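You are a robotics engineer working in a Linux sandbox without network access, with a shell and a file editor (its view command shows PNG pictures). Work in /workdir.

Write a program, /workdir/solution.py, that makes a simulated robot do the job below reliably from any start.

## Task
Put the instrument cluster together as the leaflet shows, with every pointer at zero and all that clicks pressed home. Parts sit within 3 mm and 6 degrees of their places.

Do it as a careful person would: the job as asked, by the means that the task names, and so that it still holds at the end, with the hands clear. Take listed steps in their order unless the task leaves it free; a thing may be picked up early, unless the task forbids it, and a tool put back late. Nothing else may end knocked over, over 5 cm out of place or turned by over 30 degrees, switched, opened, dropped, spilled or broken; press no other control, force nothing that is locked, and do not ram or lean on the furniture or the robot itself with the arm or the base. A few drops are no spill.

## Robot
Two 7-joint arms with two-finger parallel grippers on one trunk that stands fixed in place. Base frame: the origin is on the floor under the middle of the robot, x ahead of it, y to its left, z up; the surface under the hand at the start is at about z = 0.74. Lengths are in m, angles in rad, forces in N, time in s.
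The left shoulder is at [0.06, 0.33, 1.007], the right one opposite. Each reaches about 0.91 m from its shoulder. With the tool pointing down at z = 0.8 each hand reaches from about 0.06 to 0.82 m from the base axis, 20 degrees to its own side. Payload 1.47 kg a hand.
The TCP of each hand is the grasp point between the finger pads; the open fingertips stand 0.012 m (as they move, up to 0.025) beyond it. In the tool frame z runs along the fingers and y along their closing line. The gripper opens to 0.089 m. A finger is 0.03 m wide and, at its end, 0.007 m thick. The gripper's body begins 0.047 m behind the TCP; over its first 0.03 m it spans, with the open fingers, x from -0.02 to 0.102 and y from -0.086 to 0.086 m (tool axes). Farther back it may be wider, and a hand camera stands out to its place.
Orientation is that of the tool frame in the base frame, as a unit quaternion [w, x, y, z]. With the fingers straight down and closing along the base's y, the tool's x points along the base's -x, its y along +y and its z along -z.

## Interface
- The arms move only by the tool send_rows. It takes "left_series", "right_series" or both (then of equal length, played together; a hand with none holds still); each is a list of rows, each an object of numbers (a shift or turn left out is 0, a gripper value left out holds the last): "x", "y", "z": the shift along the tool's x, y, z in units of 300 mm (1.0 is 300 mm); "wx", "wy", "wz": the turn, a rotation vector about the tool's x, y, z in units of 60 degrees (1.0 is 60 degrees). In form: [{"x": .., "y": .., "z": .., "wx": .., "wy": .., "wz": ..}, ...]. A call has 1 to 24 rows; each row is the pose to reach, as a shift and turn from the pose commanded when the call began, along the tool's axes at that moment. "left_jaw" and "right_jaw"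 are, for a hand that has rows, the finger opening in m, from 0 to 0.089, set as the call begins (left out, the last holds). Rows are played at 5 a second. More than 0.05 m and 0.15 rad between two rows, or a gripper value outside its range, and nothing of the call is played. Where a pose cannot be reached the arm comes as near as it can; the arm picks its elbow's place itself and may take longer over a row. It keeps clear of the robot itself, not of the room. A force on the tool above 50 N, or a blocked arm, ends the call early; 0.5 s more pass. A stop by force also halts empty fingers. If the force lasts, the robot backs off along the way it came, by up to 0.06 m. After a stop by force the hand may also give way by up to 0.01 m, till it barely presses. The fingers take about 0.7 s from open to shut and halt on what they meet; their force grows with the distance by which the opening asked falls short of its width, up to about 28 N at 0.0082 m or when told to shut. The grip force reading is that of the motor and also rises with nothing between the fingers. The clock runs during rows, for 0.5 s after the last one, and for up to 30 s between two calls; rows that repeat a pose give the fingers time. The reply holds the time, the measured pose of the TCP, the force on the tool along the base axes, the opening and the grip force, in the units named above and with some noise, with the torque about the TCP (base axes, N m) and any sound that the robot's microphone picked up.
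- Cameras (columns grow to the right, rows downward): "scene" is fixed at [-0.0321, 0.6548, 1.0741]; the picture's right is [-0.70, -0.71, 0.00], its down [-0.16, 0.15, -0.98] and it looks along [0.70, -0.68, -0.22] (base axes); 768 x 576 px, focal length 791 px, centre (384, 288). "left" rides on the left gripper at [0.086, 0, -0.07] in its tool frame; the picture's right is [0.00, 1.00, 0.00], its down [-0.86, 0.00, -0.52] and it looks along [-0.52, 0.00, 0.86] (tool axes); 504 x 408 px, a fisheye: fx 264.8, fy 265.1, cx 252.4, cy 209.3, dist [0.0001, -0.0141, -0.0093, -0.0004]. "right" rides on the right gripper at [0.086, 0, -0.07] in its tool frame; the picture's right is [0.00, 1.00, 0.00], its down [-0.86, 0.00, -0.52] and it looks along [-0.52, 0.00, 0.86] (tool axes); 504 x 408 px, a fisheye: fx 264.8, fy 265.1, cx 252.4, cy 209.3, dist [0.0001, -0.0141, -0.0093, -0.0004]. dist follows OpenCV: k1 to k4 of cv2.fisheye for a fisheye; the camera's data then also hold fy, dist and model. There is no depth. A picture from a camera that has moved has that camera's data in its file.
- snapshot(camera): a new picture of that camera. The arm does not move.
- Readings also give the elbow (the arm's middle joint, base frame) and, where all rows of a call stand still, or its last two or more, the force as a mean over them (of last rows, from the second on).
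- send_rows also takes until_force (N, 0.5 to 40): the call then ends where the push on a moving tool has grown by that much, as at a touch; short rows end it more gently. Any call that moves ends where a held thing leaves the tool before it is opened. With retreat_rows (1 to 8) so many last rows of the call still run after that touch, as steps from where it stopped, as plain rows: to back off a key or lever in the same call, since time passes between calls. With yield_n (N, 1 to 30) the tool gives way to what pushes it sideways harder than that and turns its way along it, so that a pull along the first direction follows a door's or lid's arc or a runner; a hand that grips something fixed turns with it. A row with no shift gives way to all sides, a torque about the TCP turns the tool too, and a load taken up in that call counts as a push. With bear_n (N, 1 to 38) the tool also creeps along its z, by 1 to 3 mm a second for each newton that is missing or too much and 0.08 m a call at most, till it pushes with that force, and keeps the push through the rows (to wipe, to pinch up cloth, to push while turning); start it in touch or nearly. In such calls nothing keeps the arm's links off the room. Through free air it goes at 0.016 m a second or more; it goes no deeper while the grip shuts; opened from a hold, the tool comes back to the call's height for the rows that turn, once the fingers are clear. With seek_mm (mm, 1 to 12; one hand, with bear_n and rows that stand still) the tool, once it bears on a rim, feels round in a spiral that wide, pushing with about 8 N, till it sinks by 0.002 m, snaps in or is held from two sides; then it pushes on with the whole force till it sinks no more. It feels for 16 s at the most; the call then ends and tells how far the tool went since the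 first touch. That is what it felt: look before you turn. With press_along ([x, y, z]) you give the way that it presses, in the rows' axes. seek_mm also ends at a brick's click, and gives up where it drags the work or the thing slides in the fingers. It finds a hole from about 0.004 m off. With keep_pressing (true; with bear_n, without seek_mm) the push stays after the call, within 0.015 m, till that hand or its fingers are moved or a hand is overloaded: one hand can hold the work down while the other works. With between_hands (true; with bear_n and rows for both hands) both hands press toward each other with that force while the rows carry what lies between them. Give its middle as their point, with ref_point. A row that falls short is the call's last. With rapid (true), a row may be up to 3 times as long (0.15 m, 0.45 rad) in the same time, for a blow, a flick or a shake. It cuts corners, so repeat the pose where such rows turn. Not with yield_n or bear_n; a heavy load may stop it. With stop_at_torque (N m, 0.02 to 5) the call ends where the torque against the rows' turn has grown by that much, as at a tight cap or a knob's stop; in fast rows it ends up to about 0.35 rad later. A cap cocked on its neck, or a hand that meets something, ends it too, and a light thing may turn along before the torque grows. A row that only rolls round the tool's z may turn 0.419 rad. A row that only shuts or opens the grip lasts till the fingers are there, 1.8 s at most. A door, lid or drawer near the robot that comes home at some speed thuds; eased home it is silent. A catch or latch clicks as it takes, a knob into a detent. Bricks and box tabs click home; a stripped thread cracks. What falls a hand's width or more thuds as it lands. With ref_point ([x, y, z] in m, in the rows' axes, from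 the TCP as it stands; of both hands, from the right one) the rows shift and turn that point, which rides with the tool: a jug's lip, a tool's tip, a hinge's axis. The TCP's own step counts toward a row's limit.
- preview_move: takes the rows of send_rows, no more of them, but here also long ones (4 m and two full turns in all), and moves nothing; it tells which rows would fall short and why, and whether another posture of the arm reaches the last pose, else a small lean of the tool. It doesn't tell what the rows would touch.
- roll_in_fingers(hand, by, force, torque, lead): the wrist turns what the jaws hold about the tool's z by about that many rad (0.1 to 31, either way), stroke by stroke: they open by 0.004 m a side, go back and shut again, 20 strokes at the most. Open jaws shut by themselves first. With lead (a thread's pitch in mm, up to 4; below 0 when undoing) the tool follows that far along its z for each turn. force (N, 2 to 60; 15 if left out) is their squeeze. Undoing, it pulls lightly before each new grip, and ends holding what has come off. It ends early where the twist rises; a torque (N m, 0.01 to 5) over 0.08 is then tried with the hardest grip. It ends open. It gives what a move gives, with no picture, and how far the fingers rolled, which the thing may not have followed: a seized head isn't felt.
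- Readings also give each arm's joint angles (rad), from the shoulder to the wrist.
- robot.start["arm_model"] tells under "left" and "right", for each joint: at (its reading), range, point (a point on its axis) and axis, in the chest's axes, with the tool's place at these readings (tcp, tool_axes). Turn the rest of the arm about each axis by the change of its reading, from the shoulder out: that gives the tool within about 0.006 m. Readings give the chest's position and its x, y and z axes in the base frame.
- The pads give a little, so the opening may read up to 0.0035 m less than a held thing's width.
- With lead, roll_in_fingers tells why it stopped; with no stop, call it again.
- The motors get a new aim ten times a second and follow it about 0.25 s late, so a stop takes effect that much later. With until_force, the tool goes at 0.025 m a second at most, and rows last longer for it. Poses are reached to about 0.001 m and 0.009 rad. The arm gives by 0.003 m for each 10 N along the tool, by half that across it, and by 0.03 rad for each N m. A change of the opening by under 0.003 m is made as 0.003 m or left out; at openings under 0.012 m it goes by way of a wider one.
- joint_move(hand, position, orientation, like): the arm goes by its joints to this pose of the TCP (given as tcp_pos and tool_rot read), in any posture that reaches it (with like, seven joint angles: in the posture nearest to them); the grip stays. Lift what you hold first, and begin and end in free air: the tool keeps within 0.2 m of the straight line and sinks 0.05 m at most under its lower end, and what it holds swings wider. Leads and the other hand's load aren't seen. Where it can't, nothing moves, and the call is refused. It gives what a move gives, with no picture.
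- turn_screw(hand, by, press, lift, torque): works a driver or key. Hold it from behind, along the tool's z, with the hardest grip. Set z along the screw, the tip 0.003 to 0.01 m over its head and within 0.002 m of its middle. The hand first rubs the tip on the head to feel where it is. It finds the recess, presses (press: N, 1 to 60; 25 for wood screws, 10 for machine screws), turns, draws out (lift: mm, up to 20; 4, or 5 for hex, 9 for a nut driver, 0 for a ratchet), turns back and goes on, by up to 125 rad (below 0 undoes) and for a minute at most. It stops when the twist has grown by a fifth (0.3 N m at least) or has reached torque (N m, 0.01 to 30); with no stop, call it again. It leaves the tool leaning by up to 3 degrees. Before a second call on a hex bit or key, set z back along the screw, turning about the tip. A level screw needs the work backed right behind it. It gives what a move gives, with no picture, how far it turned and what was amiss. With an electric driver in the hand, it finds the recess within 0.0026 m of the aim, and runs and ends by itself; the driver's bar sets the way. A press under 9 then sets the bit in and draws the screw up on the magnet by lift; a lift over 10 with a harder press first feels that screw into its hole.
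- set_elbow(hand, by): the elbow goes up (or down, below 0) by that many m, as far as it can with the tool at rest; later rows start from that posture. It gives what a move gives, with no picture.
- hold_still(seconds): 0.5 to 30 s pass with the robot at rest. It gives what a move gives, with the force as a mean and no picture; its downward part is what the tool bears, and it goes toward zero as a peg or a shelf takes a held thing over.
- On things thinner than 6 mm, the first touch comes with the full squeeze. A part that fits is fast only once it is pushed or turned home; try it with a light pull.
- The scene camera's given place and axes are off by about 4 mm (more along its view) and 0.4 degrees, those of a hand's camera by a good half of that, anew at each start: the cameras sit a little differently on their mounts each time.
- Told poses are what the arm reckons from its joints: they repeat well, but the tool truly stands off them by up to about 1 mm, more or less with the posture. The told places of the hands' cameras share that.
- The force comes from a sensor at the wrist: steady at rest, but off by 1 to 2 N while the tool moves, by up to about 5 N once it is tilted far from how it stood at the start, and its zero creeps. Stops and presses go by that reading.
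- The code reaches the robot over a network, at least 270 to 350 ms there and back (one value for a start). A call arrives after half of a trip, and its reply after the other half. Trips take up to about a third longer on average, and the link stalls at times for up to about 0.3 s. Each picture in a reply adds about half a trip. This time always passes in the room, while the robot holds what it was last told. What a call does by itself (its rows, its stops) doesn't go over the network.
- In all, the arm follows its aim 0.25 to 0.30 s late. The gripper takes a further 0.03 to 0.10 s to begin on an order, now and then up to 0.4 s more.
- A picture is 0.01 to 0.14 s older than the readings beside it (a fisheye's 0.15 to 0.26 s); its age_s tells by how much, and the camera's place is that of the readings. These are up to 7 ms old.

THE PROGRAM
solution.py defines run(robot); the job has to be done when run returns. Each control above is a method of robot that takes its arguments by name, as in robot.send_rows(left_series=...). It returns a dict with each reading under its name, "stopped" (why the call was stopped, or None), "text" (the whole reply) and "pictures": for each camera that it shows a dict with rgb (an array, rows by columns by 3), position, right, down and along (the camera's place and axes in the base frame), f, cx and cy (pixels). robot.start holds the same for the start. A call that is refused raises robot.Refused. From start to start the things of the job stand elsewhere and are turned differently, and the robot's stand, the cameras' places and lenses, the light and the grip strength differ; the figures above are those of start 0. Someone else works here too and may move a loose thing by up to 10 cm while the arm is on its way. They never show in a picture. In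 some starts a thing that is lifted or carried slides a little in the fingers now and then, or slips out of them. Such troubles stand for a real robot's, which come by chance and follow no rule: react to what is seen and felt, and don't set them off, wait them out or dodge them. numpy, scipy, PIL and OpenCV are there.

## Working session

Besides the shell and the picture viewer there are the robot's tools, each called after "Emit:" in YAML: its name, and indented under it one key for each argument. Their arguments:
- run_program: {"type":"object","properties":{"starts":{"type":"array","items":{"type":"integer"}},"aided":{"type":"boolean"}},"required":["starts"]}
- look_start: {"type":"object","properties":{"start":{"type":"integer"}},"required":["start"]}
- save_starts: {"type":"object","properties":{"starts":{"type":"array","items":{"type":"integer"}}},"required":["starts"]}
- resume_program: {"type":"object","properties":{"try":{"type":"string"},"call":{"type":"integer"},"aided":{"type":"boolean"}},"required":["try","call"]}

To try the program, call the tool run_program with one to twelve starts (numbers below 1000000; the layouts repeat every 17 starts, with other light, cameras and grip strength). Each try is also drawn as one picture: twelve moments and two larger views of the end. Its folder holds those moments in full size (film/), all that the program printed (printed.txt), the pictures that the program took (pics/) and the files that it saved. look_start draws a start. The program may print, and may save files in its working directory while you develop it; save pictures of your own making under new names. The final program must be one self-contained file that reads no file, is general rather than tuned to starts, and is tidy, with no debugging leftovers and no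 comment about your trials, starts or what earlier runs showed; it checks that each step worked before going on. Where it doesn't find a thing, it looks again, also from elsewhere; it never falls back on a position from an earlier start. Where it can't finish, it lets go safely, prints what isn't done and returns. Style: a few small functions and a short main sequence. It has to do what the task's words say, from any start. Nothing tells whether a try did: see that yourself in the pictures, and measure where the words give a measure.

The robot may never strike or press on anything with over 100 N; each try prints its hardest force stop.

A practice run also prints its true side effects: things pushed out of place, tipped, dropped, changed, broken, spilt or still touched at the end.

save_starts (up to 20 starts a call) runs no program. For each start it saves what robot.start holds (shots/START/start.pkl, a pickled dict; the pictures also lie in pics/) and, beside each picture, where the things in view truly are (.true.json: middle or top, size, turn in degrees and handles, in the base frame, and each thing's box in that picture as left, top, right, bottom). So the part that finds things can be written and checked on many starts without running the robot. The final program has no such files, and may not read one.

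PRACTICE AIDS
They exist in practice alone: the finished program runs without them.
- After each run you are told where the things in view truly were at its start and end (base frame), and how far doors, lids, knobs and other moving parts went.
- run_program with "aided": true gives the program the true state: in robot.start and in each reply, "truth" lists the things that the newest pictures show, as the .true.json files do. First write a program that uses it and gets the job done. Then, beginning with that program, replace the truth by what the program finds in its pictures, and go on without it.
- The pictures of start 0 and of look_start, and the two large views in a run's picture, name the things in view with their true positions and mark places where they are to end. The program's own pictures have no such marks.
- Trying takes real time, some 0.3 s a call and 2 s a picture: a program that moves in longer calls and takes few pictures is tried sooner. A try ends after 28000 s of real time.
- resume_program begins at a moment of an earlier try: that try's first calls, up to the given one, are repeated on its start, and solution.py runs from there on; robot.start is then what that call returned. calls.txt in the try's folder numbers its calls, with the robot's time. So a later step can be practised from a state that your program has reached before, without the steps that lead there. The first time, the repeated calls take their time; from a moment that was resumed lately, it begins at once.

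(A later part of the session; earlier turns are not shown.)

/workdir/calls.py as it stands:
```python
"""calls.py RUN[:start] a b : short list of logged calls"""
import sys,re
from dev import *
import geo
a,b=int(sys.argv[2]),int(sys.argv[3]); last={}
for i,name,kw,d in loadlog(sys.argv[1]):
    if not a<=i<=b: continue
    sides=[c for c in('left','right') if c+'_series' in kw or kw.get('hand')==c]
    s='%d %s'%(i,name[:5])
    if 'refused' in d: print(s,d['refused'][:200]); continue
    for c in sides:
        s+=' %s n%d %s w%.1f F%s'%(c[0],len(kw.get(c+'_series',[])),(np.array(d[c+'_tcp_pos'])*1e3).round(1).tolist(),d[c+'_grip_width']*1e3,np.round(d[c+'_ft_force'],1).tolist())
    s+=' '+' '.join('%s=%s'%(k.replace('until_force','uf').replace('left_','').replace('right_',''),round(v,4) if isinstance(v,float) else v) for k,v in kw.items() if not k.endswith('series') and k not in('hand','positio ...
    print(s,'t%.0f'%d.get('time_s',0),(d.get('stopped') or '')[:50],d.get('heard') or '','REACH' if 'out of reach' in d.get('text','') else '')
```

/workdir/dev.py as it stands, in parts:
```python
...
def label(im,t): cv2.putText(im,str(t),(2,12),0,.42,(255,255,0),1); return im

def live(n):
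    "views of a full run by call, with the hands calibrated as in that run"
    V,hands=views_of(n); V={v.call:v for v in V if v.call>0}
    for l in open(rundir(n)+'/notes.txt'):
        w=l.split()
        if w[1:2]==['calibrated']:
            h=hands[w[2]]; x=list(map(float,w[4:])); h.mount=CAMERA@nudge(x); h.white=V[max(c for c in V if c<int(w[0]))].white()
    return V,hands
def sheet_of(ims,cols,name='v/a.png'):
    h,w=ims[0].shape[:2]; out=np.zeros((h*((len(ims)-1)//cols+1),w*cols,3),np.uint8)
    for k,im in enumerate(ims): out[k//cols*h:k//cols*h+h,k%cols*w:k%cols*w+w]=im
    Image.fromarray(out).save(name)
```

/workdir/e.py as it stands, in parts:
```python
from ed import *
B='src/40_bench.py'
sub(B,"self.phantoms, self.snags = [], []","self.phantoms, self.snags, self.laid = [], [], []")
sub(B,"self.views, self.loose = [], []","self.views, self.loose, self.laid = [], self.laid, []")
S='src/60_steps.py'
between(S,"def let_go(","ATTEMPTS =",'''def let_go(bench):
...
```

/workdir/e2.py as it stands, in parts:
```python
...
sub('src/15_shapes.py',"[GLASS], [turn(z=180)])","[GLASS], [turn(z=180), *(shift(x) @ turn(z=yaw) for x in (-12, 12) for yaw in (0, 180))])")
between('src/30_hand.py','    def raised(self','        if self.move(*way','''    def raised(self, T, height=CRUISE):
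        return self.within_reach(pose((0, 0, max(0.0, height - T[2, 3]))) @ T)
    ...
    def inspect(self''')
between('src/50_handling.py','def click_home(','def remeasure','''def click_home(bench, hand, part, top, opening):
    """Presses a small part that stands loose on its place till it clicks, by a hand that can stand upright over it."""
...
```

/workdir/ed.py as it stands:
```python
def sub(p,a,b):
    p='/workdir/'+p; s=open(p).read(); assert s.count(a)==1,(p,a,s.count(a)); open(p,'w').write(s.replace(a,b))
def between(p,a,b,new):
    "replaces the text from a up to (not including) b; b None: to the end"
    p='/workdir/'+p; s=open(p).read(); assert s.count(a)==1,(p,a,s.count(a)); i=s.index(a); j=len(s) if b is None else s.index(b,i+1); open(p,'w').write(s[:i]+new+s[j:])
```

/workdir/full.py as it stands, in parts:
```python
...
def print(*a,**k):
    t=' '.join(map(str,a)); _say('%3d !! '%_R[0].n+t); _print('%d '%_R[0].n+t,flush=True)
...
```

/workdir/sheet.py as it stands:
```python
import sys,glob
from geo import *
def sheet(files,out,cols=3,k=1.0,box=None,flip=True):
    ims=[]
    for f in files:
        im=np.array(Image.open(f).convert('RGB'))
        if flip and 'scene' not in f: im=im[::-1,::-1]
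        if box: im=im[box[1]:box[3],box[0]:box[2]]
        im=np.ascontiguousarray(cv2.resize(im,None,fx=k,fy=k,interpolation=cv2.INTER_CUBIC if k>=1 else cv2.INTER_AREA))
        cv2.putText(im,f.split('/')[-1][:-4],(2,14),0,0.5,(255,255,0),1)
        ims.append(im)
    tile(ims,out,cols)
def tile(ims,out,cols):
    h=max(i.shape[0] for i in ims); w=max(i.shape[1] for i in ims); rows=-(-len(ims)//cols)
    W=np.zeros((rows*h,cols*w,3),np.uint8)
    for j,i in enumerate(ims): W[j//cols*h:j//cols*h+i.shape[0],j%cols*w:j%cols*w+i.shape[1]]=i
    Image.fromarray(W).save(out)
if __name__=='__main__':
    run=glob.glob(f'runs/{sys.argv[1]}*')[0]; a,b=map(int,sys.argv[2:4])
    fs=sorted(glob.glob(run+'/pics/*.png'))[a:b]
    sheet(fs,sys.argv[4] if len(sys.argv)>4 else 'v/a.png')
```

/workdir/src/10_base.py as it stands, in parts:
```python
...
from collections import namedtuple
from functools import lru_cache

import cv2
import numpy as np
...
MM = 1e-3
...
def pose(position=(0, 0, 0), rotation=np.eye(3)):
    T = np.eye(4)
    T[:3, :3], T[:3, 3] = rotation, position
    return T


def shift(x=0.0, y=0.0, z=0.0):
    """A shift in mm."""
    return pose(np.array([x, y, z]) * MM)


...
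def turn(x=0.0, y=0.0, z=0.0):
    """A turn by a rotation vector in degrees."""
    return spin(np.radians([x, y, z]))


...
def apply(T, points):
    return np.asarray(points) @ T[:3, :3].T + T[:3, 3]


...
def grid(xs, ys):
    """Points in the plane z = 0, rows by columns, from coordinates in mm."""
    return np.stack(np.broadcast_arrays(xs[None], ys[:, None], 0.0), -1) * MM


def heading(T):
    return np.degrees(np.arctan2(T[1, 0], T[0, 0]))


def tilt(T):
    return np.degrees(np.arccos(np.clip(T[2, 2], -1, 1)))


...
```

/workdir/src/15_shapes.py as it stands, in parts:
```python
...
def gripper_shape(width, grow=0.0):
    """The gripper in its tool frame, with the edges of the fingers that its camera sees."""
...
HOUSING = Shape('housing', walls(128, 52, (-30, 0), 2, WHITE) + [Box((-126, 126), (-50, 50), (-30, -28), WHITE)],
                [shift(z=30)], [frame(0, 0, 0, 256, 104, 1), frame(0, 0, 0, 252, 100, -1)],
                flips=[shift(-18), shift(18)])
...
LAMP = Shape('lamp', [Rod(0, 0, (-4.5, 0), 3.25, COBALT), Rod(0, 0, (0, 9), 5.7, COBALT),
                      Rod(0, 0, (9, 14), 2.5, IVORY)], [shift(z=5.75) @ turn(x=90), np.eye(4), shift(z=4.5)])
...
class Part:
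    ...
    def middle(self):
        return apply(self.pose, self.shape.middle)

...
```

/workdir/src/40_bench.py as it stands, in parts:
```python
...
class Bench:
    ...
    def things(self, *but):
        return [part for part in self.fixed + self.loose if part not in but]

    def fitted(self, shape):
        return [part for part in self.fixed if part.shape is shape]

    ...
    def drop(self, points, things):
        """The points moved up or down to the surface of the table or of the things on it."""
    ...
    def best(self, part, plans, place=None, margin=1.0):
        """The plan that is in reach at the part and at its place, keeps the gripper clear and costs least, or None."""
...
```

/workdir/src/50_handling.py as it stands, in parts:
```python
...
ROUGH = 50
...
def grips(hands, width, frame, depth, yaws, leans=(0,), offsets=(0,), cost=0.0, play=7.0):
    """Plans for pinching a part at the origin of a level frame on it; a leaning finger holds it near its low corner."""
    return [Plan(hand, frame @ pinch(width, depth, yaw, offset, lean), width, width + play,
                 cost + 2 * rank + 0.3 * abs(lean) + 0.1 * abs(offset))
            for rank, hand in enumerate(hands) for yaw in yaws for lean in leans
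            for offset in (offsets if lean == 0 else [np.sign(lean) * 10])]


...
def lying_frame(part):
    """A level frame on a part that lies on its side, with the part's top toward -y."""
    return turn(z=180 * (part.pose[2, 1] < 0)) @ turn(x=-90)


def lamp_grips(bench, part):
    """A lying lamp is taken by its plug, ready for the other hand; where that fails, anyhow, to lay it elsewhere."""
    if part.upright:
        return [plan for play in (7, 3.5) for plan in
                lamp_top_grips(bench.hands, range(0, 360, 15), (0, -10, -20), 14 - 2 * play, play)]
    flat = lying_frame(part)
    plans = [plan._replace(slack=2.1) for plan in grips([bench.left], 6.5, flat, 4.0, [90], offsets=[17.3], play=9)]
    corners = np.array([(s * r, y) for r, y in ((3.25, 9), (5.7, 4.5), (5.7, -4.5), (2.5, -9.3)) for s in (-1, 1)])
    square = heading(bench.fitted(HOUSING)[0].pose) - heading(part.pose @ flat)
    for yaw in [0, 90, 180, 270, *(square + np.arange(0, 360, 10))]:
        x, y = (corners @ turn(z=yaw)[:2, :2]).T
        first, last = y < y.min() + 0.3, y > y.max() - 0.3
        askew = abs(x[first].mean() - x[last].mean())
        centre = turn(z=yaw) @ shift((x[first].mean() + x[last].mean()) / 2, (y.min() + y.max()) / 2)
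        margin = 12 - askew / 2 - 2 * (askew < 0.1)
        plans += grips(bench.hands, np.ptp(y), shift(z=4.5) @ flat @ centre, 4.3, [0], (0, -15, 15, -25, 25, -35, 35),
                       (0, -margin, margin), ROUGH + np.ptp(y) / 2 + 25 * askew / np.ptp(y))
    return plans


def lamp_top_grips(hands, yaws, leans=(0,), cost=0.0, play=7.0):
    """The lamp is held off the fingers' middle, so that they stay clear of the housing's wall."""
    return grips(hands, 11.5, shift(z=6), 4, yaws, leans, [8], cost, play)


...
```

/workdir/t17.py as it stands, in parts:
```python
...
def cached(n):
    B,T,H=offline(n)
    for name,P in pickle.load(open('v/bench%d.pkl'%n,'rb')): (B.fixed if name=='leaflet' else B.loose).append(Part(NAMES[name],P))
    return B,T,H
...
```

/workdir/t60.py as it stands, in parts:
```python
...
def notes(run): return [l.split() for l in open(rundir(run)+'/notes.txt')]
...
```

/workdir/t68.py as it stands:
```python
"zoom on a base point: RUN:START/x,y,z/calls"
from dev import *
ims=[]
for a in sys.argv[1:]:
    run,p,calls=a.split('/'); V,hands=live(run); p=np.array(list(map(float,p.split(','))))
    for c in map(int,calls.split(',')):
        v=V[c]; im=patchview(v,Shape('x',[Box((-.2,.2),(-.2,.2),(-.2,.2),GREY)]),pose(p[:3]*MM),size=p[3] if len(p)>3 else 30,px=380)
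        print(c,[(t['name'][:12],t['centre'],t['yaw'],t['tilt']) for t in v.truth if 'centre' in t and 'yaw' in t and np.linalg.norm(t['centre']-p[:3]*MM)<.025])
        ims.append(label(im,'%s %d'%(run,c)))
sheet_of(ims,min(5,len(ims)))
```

```bash
cd /workdir && python3 calls.py 31:33 213 231 | cut -c1-130; python3 t68.py 31:33/360,149,752,30/211,213,215,225,227; python3 - <<'E'
from dev import *
V,h=live('31:33')
print(sorted(V)[:80])
E
```

```text
213 snaps camera=left t0   
214 send_ l n7 [382.3, 149.9, 803.0] w15.6 F[0.1, 0.0, 0.1] jaw=0.0155 t410   
215 snaps camera=left t0   
216 send_ l n5 [382.6, 150.0, 792.6] w15.6 F[0.1, 0.0, 0.0] uf=4 t413   
217 send_ l n3 [382.7, 150.0, 788.7] w15.6 F[0.3, 0.2, 0.0] uf=4 t414   
218 send_ l n8 [382.4, 150.7, 774.6] w15.6 F[0.1, 0.2, 0.1] uf=4 t417   
219 send_ l n2 [382.2, 150.2, 774.7] w9.2 F[0.1, 0.2, 0.1] jaw=0.0085 t418   
220 send_ l n5 [378.8, 150.2, 774.6] w9.2 F[0.1, 0.0, 0.0] uf=2 t420   
221 send_ l n2 [379.0, 150.2, 774.6] w0.0 F[0.1, 0.0, 0.0] jaw=0.0 t422   
222 send_ l n2 [379.0, 150.2, 774.6] w10.0 F[-0.1, 0.0, 0.0] jaw=0.0092 t423   
223 send_ l n4 [379.0, 150.1, 814.6] w10.0 F[0.0, 0.1, -0.1]  t425   
224 send_ l n6 [452.6, 113.1, 850.8] w60.0 F[-0.1, -0.1, -0.2] jaw=0.06 t427   
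225 snaps camera=left t0   
226 send_ l n6 [449.3, 193.8, 849.6] w60.0 F[-0.2, 0.0, 0.1] jaw=0.06 t430   
227 snaps camera=left t0   
228 send_ l n2 [449.1, 193.4, 875.2] w60.0 F[0.1, 0.0, 0.0]  t436   
229 send_ r n2 [393.0, -500.7, 944.4] w16.8 F[-0.4, -0.2, -0.5]  t437   
230 joint l n0 [392.8, 500.3, 945.0] w60.0 F[-0.3, 0.1, -0.7]  t440   
231 send_ l n2 [393.1, 500.1, 945.0] w60.0 F[-0.2, 0.2, -0.7]  t442   
211 [('blue dial la', [0.361, 0.148, 0.754], 97.0, 92)]
213 [('blue dial la', [0.361, 0.148, 0.754], 97.0, 92)]
215 [('blue dial la', [0.361, 0.148, 0.754], 97.0, 92)]
225 [('blue dial la', [0.35, 0.147, 0.75], 169.0, 180)]
227 [('blue dial la', [0.35, 0.147, 0.75], 169.0, 180)]
[6, 8, 11, 17, 20, 24, 28, 34, 36, 40, 44, 48, 54, 56, 60, 62, 64, 71, 74, 76, 85, 87, 94, 96, 98, 113, 115, 117, 129, 131, 143, 160, 162, 164, 180, 182, 194, 211, 213, 215, 225, 227, 235, 239, 245, 247, 251, 255, 259, 263, 265, 267, 269, 271, 273, 288, 290, 292, 306, 308, 320, 337, 339, 341, 355, 357, 369, 383, 387, 393, 395, 399, 403, 407, 411, 415, 419, 423, 427, 433]
```

View /workdir/v/a.png

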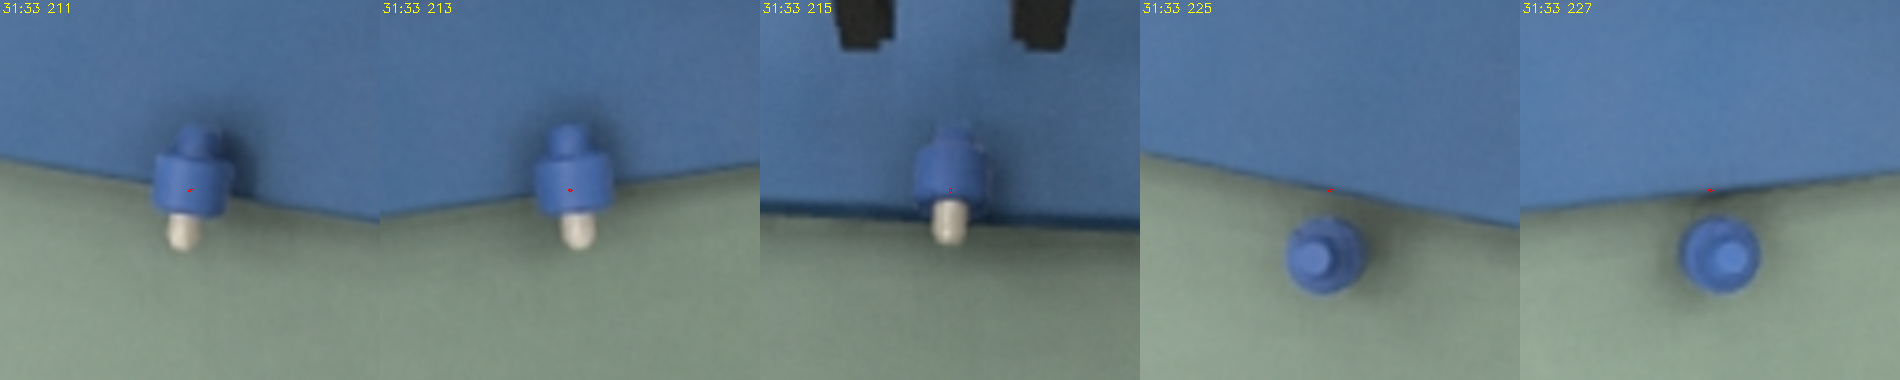

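```bash
cd /workdir && cat > t74.py <<'E'
import glob,sys
for d in sorted(glob.glob('runs/0[23][0-9]_*')):
    if int(d[5:8])<int(sys.argv[1]): continue
    L=[l.split() for l in open(d+'/notes.txt')]; s=''
    for k,w in enumerate(L):
        if w[1:2]==['still'] and L[k-1][1]=='plan' and float(L[k-1][3])>50:
            p=L[k-1]; nxt=''
            for j in range(k+1,len(L)):
                if L[j][1] in('snag','!!'): nxt=' '.join(L[j][1:7]); break
                if L[j][1] in('inspect',): nxt='ok q'+L[j][3]+' t'+L[j][-1]; break
            print(d[5:8],d.split('start')[1],w[0],w[2],p[2][0],'c'+p[3],p[4:7],'yaw',p[7],'lean',round(180-float(p[8])),'->',nxt)
        if w[1:2]==['snag']: print('   SNAG',d[5:8],d.split('start')[1],' '.join(w))
E
python3 t74.py 28
```

```text
028 10 118 lamp l c68.92 ['792.7', '187.5', '770.7'] yaw 2.4 lean 25 -> ok q0.76 t90.1
028 10 188 lamp l c65.47 ['791.6', '243.5', '770.5'] yaw -13 lean 25 -> ok q0.74 t90
028 10 259 lamp l c62.45 ['798.3', '327.7', '769.5'] yaw 30.6 lean 15 -> ok q0.78 t89.9
028 11 249 lamp l c59.61 ['744', '123.8', '767.3'] yaw 62.7 lean 0 -> ok q0.79 t90
   SNAG 028 11 460 snag lamp 18.10 0.2 0 -3 -0.1 0 0.2
   SNAG 028 11 472 snag lamp 18.50 -0.4 -0.1 -2.3 0.1 -0.1 -0.2
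   SNAG 028 11 480 snag lamp 18.50 -1.4 0.5 -18.9 0 -0.1 0.2
028 11 487 lamp l c114.95 ['476', '-69', '792.4'] yaw -75.1 lean 20 -> snag lamp 19.10 -0.6 0 -18
   SNAG 028 11 488 snag lamp 19.10 -0.6 0 -18 0.1 0 0
   SNAG 028 11 500 snag lamp 18.50 0.5 0.3 -8.3 0 -0.2 -0.1
   SNAG 028 11 512 snag lamp 18.50 -0.2 0.4 -14.6 -0.2 -0.1 0
028 11 521 lamp l c111.02 ['477.5', '-69.2', '792.3'] yaw -60.1 lean 20 -> snag lamp 18.50 -0.3 -0.8 -3
   SNAG 028 11 524 snag lamp 18.50 -0.3 -0.8 -3 0 -0.3 0.1
028 11 531 lamp l c215.29 ['475.6', '-69.3', '792.3'] yaw -75.1 lean 20 -> snag lamp 18.90 -0.3 0.6 -19.5
   SNAG 028 11 532 snag lamp 18.90 -0.3 0.6 -19.5 0.1 0.1 0.1
028 12 104 display l c52.71 ['587.7', '465', '773'] yaw -90.9 lean 6 -> ok q0.74 t90.2
028 12 322 lamp l c57.40 ['494.5', '178.6', '775.4'] yaw 100.7 lean 0 -> ok q0.79 t89.9
028 13 149 lamp l c57.29 ['413.1', '134.2', '775.3'] yaw -161.4 lean 0 -> ok q0.81 t90.1
028 13 218 lamp l c62.45 ['746.4', '26.2', '770.6'] yaw -1.8 lean 15 -> ok q0.76 t90
028 14 210 lamp l c68.49 ['834.6', '56.3', '770.8'] yaw -8.5 lean 35 -> ok q0.80 t90.1
028 14 279 lamp l c71.93 ['862.8', '188.7', '771'] yaw 8.1 lean 35 -> ok q0.82 t90
028 15 148 lamp l c62.92 ['387.8', '365.5', '768.2'] yaw 0 lean 0 -> ok q0.56 t89.9
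028 15 169 lamp l c56.95 ['499.6', '230.2', '776.2'] yaw 2.7 lean 0 -> ok q0.70 t89.9
028 15 288 lamp l c56.95 ['549.1', '237.4', '776.2'] yaw 75.4 lean 0 -> ok q0.77 t89.8
028 16 98 display l c51.25 ['481.4', '382.9', '779.6'] yaw -32.6 lean 2 -> ok q0.72 t90
028 16 316 lamp l c59.83 ['696.1', '184', '767'] yaw -139.9 lean 0 -> ok q0.72 t90
028 18 149 lamp l c56.95 ['411.9', '264.9', '775.3'] yaw 110.7 lean 0 -> ok q0.81 t90.2
028 18 227 lamp l c57.95 ['554', '190.4', '775.4'] yaw 88.6 lean 0 -> ok q0.80 t90
028 18 298 lamp l c66.10 ['526.4', '295.4', '779.4'] yaw 0.8 lean 25 -> ok q0.81 t90
028 18 369 lamp l c59.44 ['452.8', '251.9', '775.4'] yaw -130.4 lean 0 -> ok q0.80 t89.9
028 19 147 lamp l c73.01 ['576.5', '307.2', '779.8'] yaw -10.1 lean 35 -> ok q0.76 t90.2
028 19 217 lamp l c56.95 ['428', '247', '767.4'] yaw -32.1 lean 0 -> ok q0.78 t89.8
028 23 293 lamp r c65.34 ['642.1', '82', '766.8'] yaw 170.1 lean 0 -> ok q0.79 t90.1
028 23 363 lamp r c61.55 ['647.4', '-35', '766.7'] yaw 150.8 lean 0 -> ok q0.81 t90
028 4 237 display l c55.28 ['564.6', '182.6', '778.8'] yaw 85.4 lean 1 -> ok q0.78 t90.2
028 4 356 lamp l c62.45 ['799.6', '327.7', '770.1'] yaw -55.4 lean 15 -> ok q0.77 t90
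028 4 430 lamp l c60.66 ['478.5', '93.8', '775'] yaw 2.7 lean 0 -> ok q0.81 t89.9
028 4 499 lamp l c58.01 ['470.8', '62.9', '775'] yaw -56.4 lean 0 -> ok q0.74 t90.1
028 9 100 display l c52.78 ['449.2', '366.2', '771.6'] yaw 82.8 lean 1 -> ok q0.75 t89.2
028 9 167 lamp l c63.10 ['738.2', '130.6', '770.1'] yaw -5.6 lean 15 -> ok q0.75 t90
028 9 237 lamp l c62.45 ['750.9', '39.8', '770'] yaw -17.5 lean 15 -> ok q0.79 t90
028 9 307 lamp l c73.04 ['737.8', '100', '770.2'] yaw -10 lean 15 -> ok q0.77 t90.1
029 17 145 lamp l c61.85 ['744', '269.6', '767.5'] yaw -7.9 lean 0 -> ok q0.80 t90.2
029 17 214 lamp l c70.12 ['737.2', '155.1', '767.5'] yaw 0.1 lean 0 -> ok q0.13 t90
029 17 285 lamp l c67.48 ['740.4', '204', '767.8'] yaw 10.1 lean 0 -> ok q0.78 t89.9
029 20 100 display l c52.05 ['414.2', '400.2', '779.2'] yaw 28.3 lean 0 -> ok q0.71 t89.9
029 20 168 lamp l c77.81 ['536.3', '291.8', '779.2'] yaw -10 lean 25 -> ok q0.61 t90
029 20 178 lamp l c77.19 ['536', '292.6', '779.4'] yaw -10 lean 25 -> ok q0.62 t90
029 20 188 lamp l c76.05 ['535.5', '292.8', '779.4'] yaw -10 lean 25 -> ok q0.61 t90
029 20 198 lamp l c77.73 ['535.4', '292.7', '779.3'] yaw -10 lean 25 -> ok q0.59 t90
029 20 208 lamp l c77.44 ['535.7', '292.3', '779.4'] yaw -10 lean 25 -> ok q0.62 t90
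029 20 218 lamp l c75.89 ['535.9', '292.1', '779.3'] yaw -10 lean 25 -> ok q0.61 t90
029 20 228 lamp l c76.98 ['535.2', '292.7', '779.2'] yaw -10 lean 25 -> ok q0.65 t90
029 20 238 lamp l c75.85 ['535.9', '292.3', '779.2'] yaw -10 lean 25 -> !! lamp: the lamp could not
029 20 278 lamp l c58.29 ['476.8', '192.9', '775.2'] yaw 17.4 lean 0 -> ok q0.74 t90
029 20 400 lamp l c57.95 ['535.8', '63.1', '775.3'] yaw -122.2 lean 0 -> ok q0.78 t90
   SNAG 029 22 198 snag lamp 15.10 0.1 -0.7 -20.1 -0.2 0.1 0.5
029 22 207 lamp l c61.40 ['472.8', '180', '775.4'] yaw 94.8 lean 0 -> ok q0.81 t89.8
029 22 326 lamp l c60.78 ['698.1', '107.9', '767.5'] yaw 78.4 lean 0 -> ok q0.77 t90
029 25 310 lamp l c63.11 ['367.4', '87.9', '776.5'] yaw -20 lean 0 -> ok q0.76 t89.9
029 25 485 lamp l c72.24 ['483', '292.6', '779.7'] yaw -10 lean 15 -> ok q0.80 t89.9
029 26 98 display l c52.83 ['449.5', '367.2', '771.8'] yaw -97.3 lean 0 -> ok q0.75 t90
029 26 165 lamp l c63.21 ['738.9', '131.6', '770.9'] yaw -3.8 lean 15 -> ok q0.79 t89.9
029 26 235 lamp l c56.95 ['431.5', '86.3', '775.8'] yaw -108.7 lean 0 -> ok q0.79 t90.1
029 26 305 lamp l c62.45 ['751.5', '40.6', '770.6'] yaw -18.7 lean 15 -> ok q0.81 t90.1
029 26 375 lamp l c70.76 ['738.3', '100.4', '770.9'] yaw -19.9 lean 15 -> ok q0.80 t89.9
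029 28 208 lamp l c62.52 ['749.3', '135', '770.4'] yaw -118.3 lean 15 -> ok q0.79 t90.1
029 30 201 lamp l c57.10 ['413', '133.5', '774.8'] yaw -164.2 lean 0 -> ok q0.76 t89.9
029 30 271 lamp l c62.45 ['746.3', '25.6', '770.2'] yaw -3.2 lean 15 -> ok q0.78 t90
029 30 292 lamp l c56.95 ['596.1', '127', '774.9'] yaw -133.9 lean 0 -> ok q0.77 t90.1
029 31 201 lamp l c68.47 ['835.2', '55.4', '771.6'] yaw -4.2 lean 35 -> ok q0.75 t89.9
029 31 270 lamp l c71.93 ['864.1', '188.4', '771.7'] yaw 4.1 lean 35 -> ok q0.75 t90
029 35 168 display l c56.96 ['491.4', '-46.1', '791.3'] yaw -118.2 lean 15 -> ok q0.53 t89.9
029 35 381 lamp l c56.95 ['411.8', '265.2', '775.4'] yaw 112.8 lean 0 -> ok q0.79 t90.1
029 35 450 lamp l c57.95 ['554.1', '190.7', '775.4'] yaw -88.4 lean 0 -> ok q0.80 t90
029 35 519 lamp l c59.44 ['452.2', '251.8', '775.4'] yaw 50.1 lean 0 -> ok q0.79 t90
029 35 590 lamp l c65.46 ['526.4', '296', '779.4'] yaw -4.2 lean 25 -> ok q0.81 t89.9
029 36 147 lamp l c56.95 ['427.6', '247.3', '767.2'] yaw -33 lean 0 -> ok q0.80 t89.9
029 36 220 lamp l c76.20 ['576.6', '306.4', '779.4'] yaw 0.2 lean 35 -> ok q0.68 t90.2
029 36 239 lamp l c56.96 ['547.8', '133.6', '775.2'] yaw -51.8 lean 0 -> ok q0.82 t90.3
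029 36 371 lamp l c60.83 ['474.1', '157.7', '775.2'] yaw -14.2 lean 0 -> ok q0.82 t90.1
029 40 300 lamp r c61.50 ['647.5', '-36.1', '766.8'] yaw 150.2 lean 0 -> ok q0.79 t90.1
029 40 373 lamp l c65.72 ['639.8', '-9.6', '766.8'] yaw -180 lean 0 -> ok q0.75 t89.8
030 21 140 lamp l c60.49 ['478.1', '93.4', '775.4'] yaw -0.7 lean 0 -> ok q0.83 t90.1
030 21 209 lamp l c58.26 ['470.8', '62.2', '775.3'] yaw -58.7 lean 0 -> ok q0.77 t90.1
   SNAG 030 21 235 snag lamp 8.00 -0.7 0 -0.3 0 0 0.2
030 21 345 lamp l c62.45 ['799.9', '326.6', '770.5'] yaw 125.4 lean 15 -> ok q0.80 t89.9
030 27 118 lamp l c68.92 ['792.7', '187.3', '770.9'] yaw 2.1 lean 25 -> ok q0.80 t89.8
030 27 188 lamp l c65.46 ['791.8', '243.2', '770.9'] yaw -11.7 lean 25 -> ok q0.79 t89.7
030 27 312 lamp l c62.45 ['798.6', '327.4', '769.8'] yaw 27.5 lean 15 -> ok q0.75 t89.9
   SNAG 030 27 667 snag short pointer 18.00 0.4 0 -7.6 0 0.3 0.2
   SNAG 030 27 679 snag short pointer 18.40 -0.8 -1 -7.5 0.3 -0.3 0.1
030 27 688 short l c112.83 ['534.8', '183', '805.7'] yaw 9.4 lean 8 -> snag short pointer 17.60 0.6 0.4
   SNAG 030 27 691 snag short pointer 17.60 0.6 0.4 -7.7 0 -0.1 -0.2
   SNAG 030 27 703 snag short pointer 18.00 -0.4 -0.3 -8.1 0 0.1 -0.1
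030 29 98 display l c52.43 ['587.1', '464.7', '772.6'] yaw 89 lean 0 -> ok q0.76 t89.9
030 29 443 lamp l c57.52 ['495.4', '179.2', '776.4'] yaw 101 lean 0 -> ok q0.78 t90
030 32 148 lamp l c64.08 ['388.8', '364.9', '767.2'] yaw 0 lean 0 -> ok q0.78 t90
030 32 282 lamp l c58.14 ['599.2', '296.6', '775.2'] yaw 44.2 lean 0 -> ok q0.79 t90.1
030 32 351 lamp l c56.95 ['550', '236.6', '775.3'] yaw 75.4 lean 0 -> ok q0.17 t89.9
030 32 372 lamp l c56.95 ['487.7', '233', '775'] yaw -0.4 lean 0 -> ok q0.77 t90
030 32 391 lamp l c56.95 ['497', '231.6', '775'] yaw 0.8 lean 0 -> ok q0.73 t89.8
030 32 410 lamp l c56.95 ['498.1', '232', '775.2'] yaw -0.8 lean 0 -> !! lamp: the lamp could not
030 34 147 lamp l c65.00 ['740.7', '204', '767.6'] yaw 10.2 lean 0 -> ok q0.51 t89.9
030 34 294 lamp l c72.14 ['737.2', '155.3', '767.5'] yaw 0.2 lean 0 -> ok q0.14 t90.1
030 34 365 lamp l c61.83 ['743.8', '268.6', '767.6'] yaw -9 lean 0 -> ok q0.76 t90
030 37 98 display l c51.86 ['414.2', '400.8', '779'] yaw 28.6 lean 0 -> ok q0.72 t90
030 37 164 lamp l c58.52 ['476.7', '192.5', '775.2'] yaw 21.1 lean 0 -> ok q0.82 t90
030 37 314 lamp l c57.95 ['535.7', '62.7', '775.3'] yaw 58.7 lean 0 -> ok q0.79 t89.8
030 37 385 lamp l c64.52 ['697.1', '230.9', '767.3'] yaw -146 lean 0 -> ok q0.79 t90
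030 41 203 lamp l c57.17 ['413.4', '289.4', '775.7'] yaw -83.4 lean 0 -> ok q0.80 t90.1
030 42 194 lamp l c63.90 ['367.4', '88.6', '775.2'] yaw -19.8 lean 0 -> ok q0.81 t90.1
030 42 320 lamp l c77.72 ['477.7', '293.1', '779.5'] yaw -9.8 lean 25 -> !! lamp: the arm did not
030 43 100 display l c52.86 ['448.5', '366.2', '770.9'] yaw 82.5 lean 0 -> ok q0.77 t90.2
030 43 167 lamp l c62.68 ['738', '131.3', '769.9'] yaw -4.8 lean 15 -> ok q0.76 t90
030 43 237 lamp l c70.91 ['737.3', '99.3', '770.2'] yaw -19.9 lean 15 -> ok q0.72 t90.1
030 43 307 lamp l c62.45 ['750.8', '40.6', '770.2'] yaw -19.2 lean 15 -> ok q0.78 t89.9
030 43 377 lamp l c56.95 ['430.6', '85.6', '774.9'] yaw 73.8 lean 0 -> ok q0.80 t90
030 45 251 lamp l c61.47 ['514.6', '178.9', '775.9'] yaw 88.7 lean 0 -> ok q0.81 t89.9
030 45 323 lamp l c62.52 ['749.2', '134.8', '770.9'] yaw 61.4 lean 15 -> ok q0.79 t90.1
030 48 201 lamp l c68.47 ['834.3', '54.8', '771.6'] yaw -9.3 lean 35 -> ok q0.78 t90
030 48 272 lamp l c71.93 ['863.2', '187.9', '771.8'] yaw 5 lean 35 -> ok q0.78 t90
030 52 149 lamp l c56.95 ['411.3', '266.2', '775.5'] yaw -66.7 lean 0 -> ok q0.82 t90.1
030 52 218 lamp l c57.95 ['553.8', '190.7', '775.6'] yaw -91.4 lean 0 -> ok q0.79 t89.9
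030 52 287 lamp l c66.05 ['527.1', '295.6', '779.6'] yaw 0.4 lean 25 -> ok q0.79 t90
030 52 360 lamp l c58.84 ['452.6', '251.9', '775.3'] yaw -130.9 lean 0 -> ok q0.78 t90
031 33 98 display l c51.36 ['480.6', '383', '779.1'] yaw -32.7 lean 0 -> ok q0.72 t90.2
   SNAG 031 33 222 snag lamp 10.00 3.4 0.3 0.3 0 0 0
031 33 267 lamp l c59.78 ['695.9', '183.1', '767.1'] yaw -139.8 lean 0 -> ok q0.08 t90
031 33 273 lamp l c56.95 ['702.6', '258.6', '766.9'] yaw -133.6 lean 0 -> ok q0.79 t90.1
031 44 118 lamp l c68.63 ['797.3', '188.1', '770.7'] yaw 4.9 lean 15 -> ok q0.80 t90
031 44 187 lamp l c65.46 ['791.4', '243.4', '771.5'] yaw -12 lean 25 -> ok q0.81 t89.8
031 44 255 lamp l c62.45 ['798.5', '327.7', '770.6'] yaw 28.9 lean 15 -> ok q0.77 t90.1
031 44 327 lamp l c63.70 ['643.8', '279.3', '775.5'] yaw 0 lean 0 -> ok q0.80 t90
031 46 98 display l c52.79 ['586.2', '464.1', '771.5'] yaw -90.9 lean 0 -> ok q0.69 t90.1
031 47 151 lamp l c62.45 ['745.7', '24.2', '770.1'] yaw -4 lean 15 -> ok q0.76 t90
031 47 219 lamp l c57.14 ['412.4', '133.1', '774.9'] yaw 16.4 lean 0 -> ok q0.77 t89.8
031 49 149 lamp l c62.91 ['388.6', '364.6', '767.4'] yaw -0.1 lean 0 -> ok q0.74 t89.8
031 49 323 lamp l c56.95 ['550', '236', '775.6'] yaw 75.6 lean 0 -> ok q0.77 t90.2
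031 51 173 lamp l c70.87 ['738.9', '201.7', '767.1'] yaw -0.3 lean 0 -> !! lamp: the lamp slipped
031 51 229 lamp l c56.95 ['464.8', '89.5', '774.9'] yaw 79.3 lean 0 -> ok q0.60 t90.1
   SNAG 031 51 255 snag lamp 8.10 0.9 0 -0.1 0 0 0
031 53 147 lamp l c56.95 ['427.6', '246.8', '766.5'] yaw -33.6 lean 0 -> ok q0.76 t90
031 53 267 lamp l c75.43 ['577.7', '305.5', '777.6'] yaw 0.1 lean 15 -> ok q0.79 t90
031 54 102 display l c52.13 ['413.6', '400.9', '778.7'] yaw 28.8 lean 0 -> ok q0.74 t90.2
031 54 168 lamp l c58.28 ['476.3', '193.4', '774.9'] yaw 17.6 lean 0 -> ok q0.75 t90.1
031 54 316 lamp l c57.95 ['536', '62.3', '774.8'] yaw 55.6 lean 0 -> ok q0.79 t90
031 54 384 lamp l c65.93 ['694.1', '234.1', '767.1'] yaw 10.2 lean 0 -> ok q0.81 t89.7
031 57 302 lamp r c60.13 ['646.9', '-35.7', '766.8'] yaw 149.8 lean 0 -> ok q0.74 t90.1
031 59 197 lamp l c60.14 ['371.4', '74.7', '775.1'] yaw 50.1 lean 0 -> ok q0.78 t90.1
031 59 327 lamp r c80.29 ['474.1', '293.5', '779.4'] yaw -9.9 lean 35 -> !! lamp: the lamp slipped
031 59 372 lamp l c57.71 ['550', '282', '775.1'] yaw 39.5 lean 0 -> ok q0.74 t90.2
031 69 149 lamp l c56.95 ['412.2', '265.2', '775.1'] yaw 109.4 lean 0 -> ok q0.77 t89.9
031 69 217 lamp l c57.95 ['553.9', '190.6', '775.1'] yaw -88.7 lean 0 -> ok q0.79 t90.1
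031 69 282 lamp r c70.78 ['522.9', '294.9', '779.1'] yaw -179.5 lean 35 -> ok q0.78 t90.1
```

```bash
cd /workdir && cat > e_.py <<'E'
from ed import *
H='src/50_handling.py'; S='src/60_steps.py'; A='src/30_hand.py'; B='src/40_bench.py'
between(H,'def lamp_grips(','def lamp_top_grips(','''def lamp_grips(bench, part):
    """A lying lamp is taken by its plug, ready for the other hand; where that fails, anyhow, to lay it elsewhere."""
    if part.upright:
        return [plan for play in (7, 3.5) for plan in
                lamp_top_grips(bench.hands, range(0, 360, 15), (0, -10, -20), 14 - 2 * play, play)]
    if tilt(part.pose) > 135:
        return []
    flat, plans = lying_frame(part), []
    if np.ptp(bench.drop(apply(part.pose, [(0, 0, z * MM) for z in (4, 13)]), bench.things(part))[:, 2]) < 3 * MM:
        plans = [plan._replace(slack=2.1) for plan in grips([bench.left], 6.5, flat, 4.0, [90], offsets=[17.3], play=9)]
    corners = np.array([(s * r, y) for r, y in ((3.25, 9), (5.7, 4.5), (5.7, -4.5), (2.5, -9.3)) for s in (-1, 1)])
    square = heading(bench.fitted(HOUSING)[0].pose) - heading(part.pose @ flat)
    for yaw, play in product([0, 90, 180, 270, *(square + np.arange(0, 360, 10))], (7, 4)):
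        x, y = (corners @ turn(z=yaw)[:2, :2]).T
        first, last = y < y.min() + 0.3, y > y.max() - 0.3
        askew = abs(x[first].mean() - x[last].mean())
        centre = turn(z=yaw) @ shift((x[first].mean() + x[last].mean()) / 2, (y.min() + y.max()) / 2)
        margin, cost = 12 - askew / 2 - 2 * (askew < 0.1), ROUGH + np.ptp(y) / 2 + 25 * askew / np.ptp(y) + 7 - play
        plans += grips(bench.hands, np.ptp(y), shift(z=4.5) @ flat @ centre, 4.3, [0], (0, -15, 15, -25, 25, -35, 35),
                       (0, -margin, margin), cost, play)
    return plans


''')
sub('src/10_base.py','from functools import lru_cache\n','from functools import lru_cache\nfrom itertools import product\n')
E
python3 e_.py; cat > t75.py <<'E'
from t17 import *
import dev,time
for n in eval(sys.argv[1]):
    B,T,H=cached(n); got=[]; dev.note=lambda w,name,m,P: got.append((m,P)); s='%d:'%n
    for p in B.loose:
        if p.shape is LAMP:
            t0=time.process_time(); pl=B.best(p,lamp_grips(B,p)); m,P=got[-1]
            if m>58: s+='\n   (%d,%d,%d)'%tuple(p.middle*1e3)+(' none' if pl is None else ' %s c%.1f/%.1f w%.1f play%d lean%d'%(pl.hand.side[0],m,pl.cost,pl.width,round(pl.opening-pl.width),180-tilt(P)))+' %.1fs'%(time.process_time()-t0)
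    print(s,flush=True)
E
cat dev.py | head -30; OMP_NUM_THREADS=1 python3 t75.py "range(17)"
```

```text
"""offline helpers: exec the sources, rebuild views from logs"""
import glob,sys,types
import numpy as np
from PIL import Image
import geo
from geo import loadlog,withrgb,rundir
from sheet import tile
np.set_printoptions(suppress=True,precision=3,linewidth=200)
for _f in sorted(glob.glob('/workdir/src/*.py')): exec(compile(open(_f).read(),_f,'exec'))
def note(*a): pass
class FakeHand:
    def __init__(s,side): s.side=side; s.mount=CAMERA; s.width=88.9; s.white=None
def toldpose(d,c):
    w,x,y,z=d[c+'_tool_rot']; return pose(d[c+'_tcp_pos'],Rotation.from_quat([x,y,z,w]).as_matrix())
def views_of(n,hands=None):
    hands=hands or {c:FakeHand(c) for c in('left','right')}; out=[]
    for i,name,kw,d in loadlog(n):
        for c in hands:
            if c+'_grip_width' in d: hands[c].width=d[c+'_grip_width']*1e3; hands[c].pose=toldpose(d,c)
            if c in d['pictures'] and 'file' in d['pictures'][c]:
                v=View(withrgb(d['pictures'][c]),hands[c]); v.call=i; v.side=c; v.truth=d.get('truth'); out.append(v)
    return out,hands
def at(x,y,z,yaw=-90): return pose((x,y,z))@turn(z=yaw)
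def show(T): return np.r_[T[:3,3]*1e3,heading(T),np.degrees(np.arccos(np.clip(T[2,2],-1,1)))].round(2)
def overlay(v,items,k=3,crop=None,gamma=0.75):
    im=cv2.resize((255*(v.rgb/255)**gamma).astype(np.uint8),None,fx=k,fy=k,interpolation=cv2.INTER_CUBIC); px=[]
    for j,(shape,T) in enumerate(items):
        C=inv(v.camera)@T; E=shape.edges(inv(C)[:3,3]); P=apply(C,E[:,:3]); ok=v.shows(P)
        for u,o in zip(v.project(P),ok):
            cv2.circle(im,(int((u[0]+.5)*k),int((u[1]+.5)*k)),1,[(255,0,0),(255,255,0),(0,255,255),(255,0,255)][j%4] if o else (90,90,255),-1)
0:
   (728,155,746) l c69.1/65.1 w18.9 play7 lean0 1.1s
   (729,202,746) l c70.5/66.5 w18.6 play7 lean0 1.2s
   (733,270,746) l c62.8/60.9 w18.4 play7 lean0 0.5s
1:
   (527,296,752) r c71.1/69.2 w11.4 play7 lean35 0.8s
2:
   (583,305,753) l c71.8/65.3 w18.8 play7 lean0 0.9s
3:
   (533,293,753) l c72.7/71.5 w14.3 play7 lean14 1.2s
   (486,197,753) l c59.3/56.7 w11.4 play7 lean0 0.2s
   (530,54,753) l c58.7/55.7 w11.4 play7 lean0 0.2s
4:
   (478,93,752) l c60.6/59.2 w18.3 play7 lean0 0.3s
   (475,53,752) l c58.7/55.7 w11.4 play7 lean0 0.2s
   (796,331,744) l c62.5/61.2 w11.4 play7 lean15 0.2s
5:
   (473,170,753) l c61.4/60.2 w18.3 play7 lean0 0.3s
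   (697,107,745) l c60.8/59.2 w18.3 play7 lean0 0.4s
6:
   (646,-35,745) r c59.7/57.7 w11.4 play7 lean0 0.4s
7:
8:
   (378,84,753) l c63.9/61.9 w19.2 play7 lean0 0.2s
   (481,294,753) r c80.1/78.2 w18.8 play7 lean35 0.9s
9:
   (734,131,745) l c63.6/61.2 w11.4 play7 lean14 0.5s
   (746,41,745) l c62.5/61.2 w11.4 play7 lean15 0.2s
   (733,100,745) l c72.8/69.6 w18.9 play7 lean15 1.1s
10:
   (795,326,744) l c62.5/61.2 w11.4 play7 lean15 0.1s
   (794,187,745) l c68.9/67.7 w18.3 play7 lean25 0.2s
   (792,243,745) l c65.5/64.2 w11.4 play7 lean25 0.2s
11:
   (749,133,745) l c60.4/56.7 w11.4 play7 lean0 0.2s
   (515,168,753) l c61.4/60.2 w18.3 play7 lean0 0.2s
12:
13:
   (742,26,745) l c62.5/61.2 w11.4 play7 lean15 0.1s
14:
   (840,55,745) l c68.5/67.2 w11.4 play7 lean34 0.1s
   (868,189,745) l c71.9/70.7 w18.3 play7 lean34 0.2s
15:
   (399,364,745) l c62.7/61.4 w19.2 play7 lean0 0.3s
16:
   (687,176,744) l c60.8/57.8 w11.7 play7 lean0 0.2s
```

```bash
cd /workdir && cat > t76.py <<'E'
from t17 import *
import dev
ims=[]
for n,xy in ((1,(527,296)),(2,(583,305)),(3,(533,293)),(8,(481,294)),(0,(729,202)),(9,(733,100))):
    B,T,H=cached(n); p=min((p for p in B.loose if p.shape is LAMP),key=lambda p:np.linalg.norm(p.middle[:2]*1e3-xy))
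    st=np.arange(-60,60,.3); pts=B.drop(p.middle+grid(st,st),B.things())
    z=(pts[...,2]-B.level)*1e3
    im=cv2.applyColorMap(np.clip((z+8)*8,0,255).astype(np.uint8),cv2.COLORMAP_JET)[...,::-1]
    pl=B.best(p,lamp_grips(B,p)); G=p.pose@pl.grip
    for s in gripper_shape(pl.opening).solids[2:]:
        if s.high[2]>0.005:
            c=apply(G,s.hull); c=c[np.argsort(c[:,2])[:4]]; q=((c-p.middle)[:,:2]*1e3+60)/.3
            im=cv2.polylines(np.ascontiguousarray(im),[cv2.convexHull(q.astype(np.int32))],True,(255,255,255),1)
    ims.append(label(np.ascontiguousarray(im.transpose(1,0,2)[::-1,::-1]),str(n)))
sheet_of(ims,3)
E
OMP_NUM_THREADS=1 python3 t76.py
```

```text
(no output)
```

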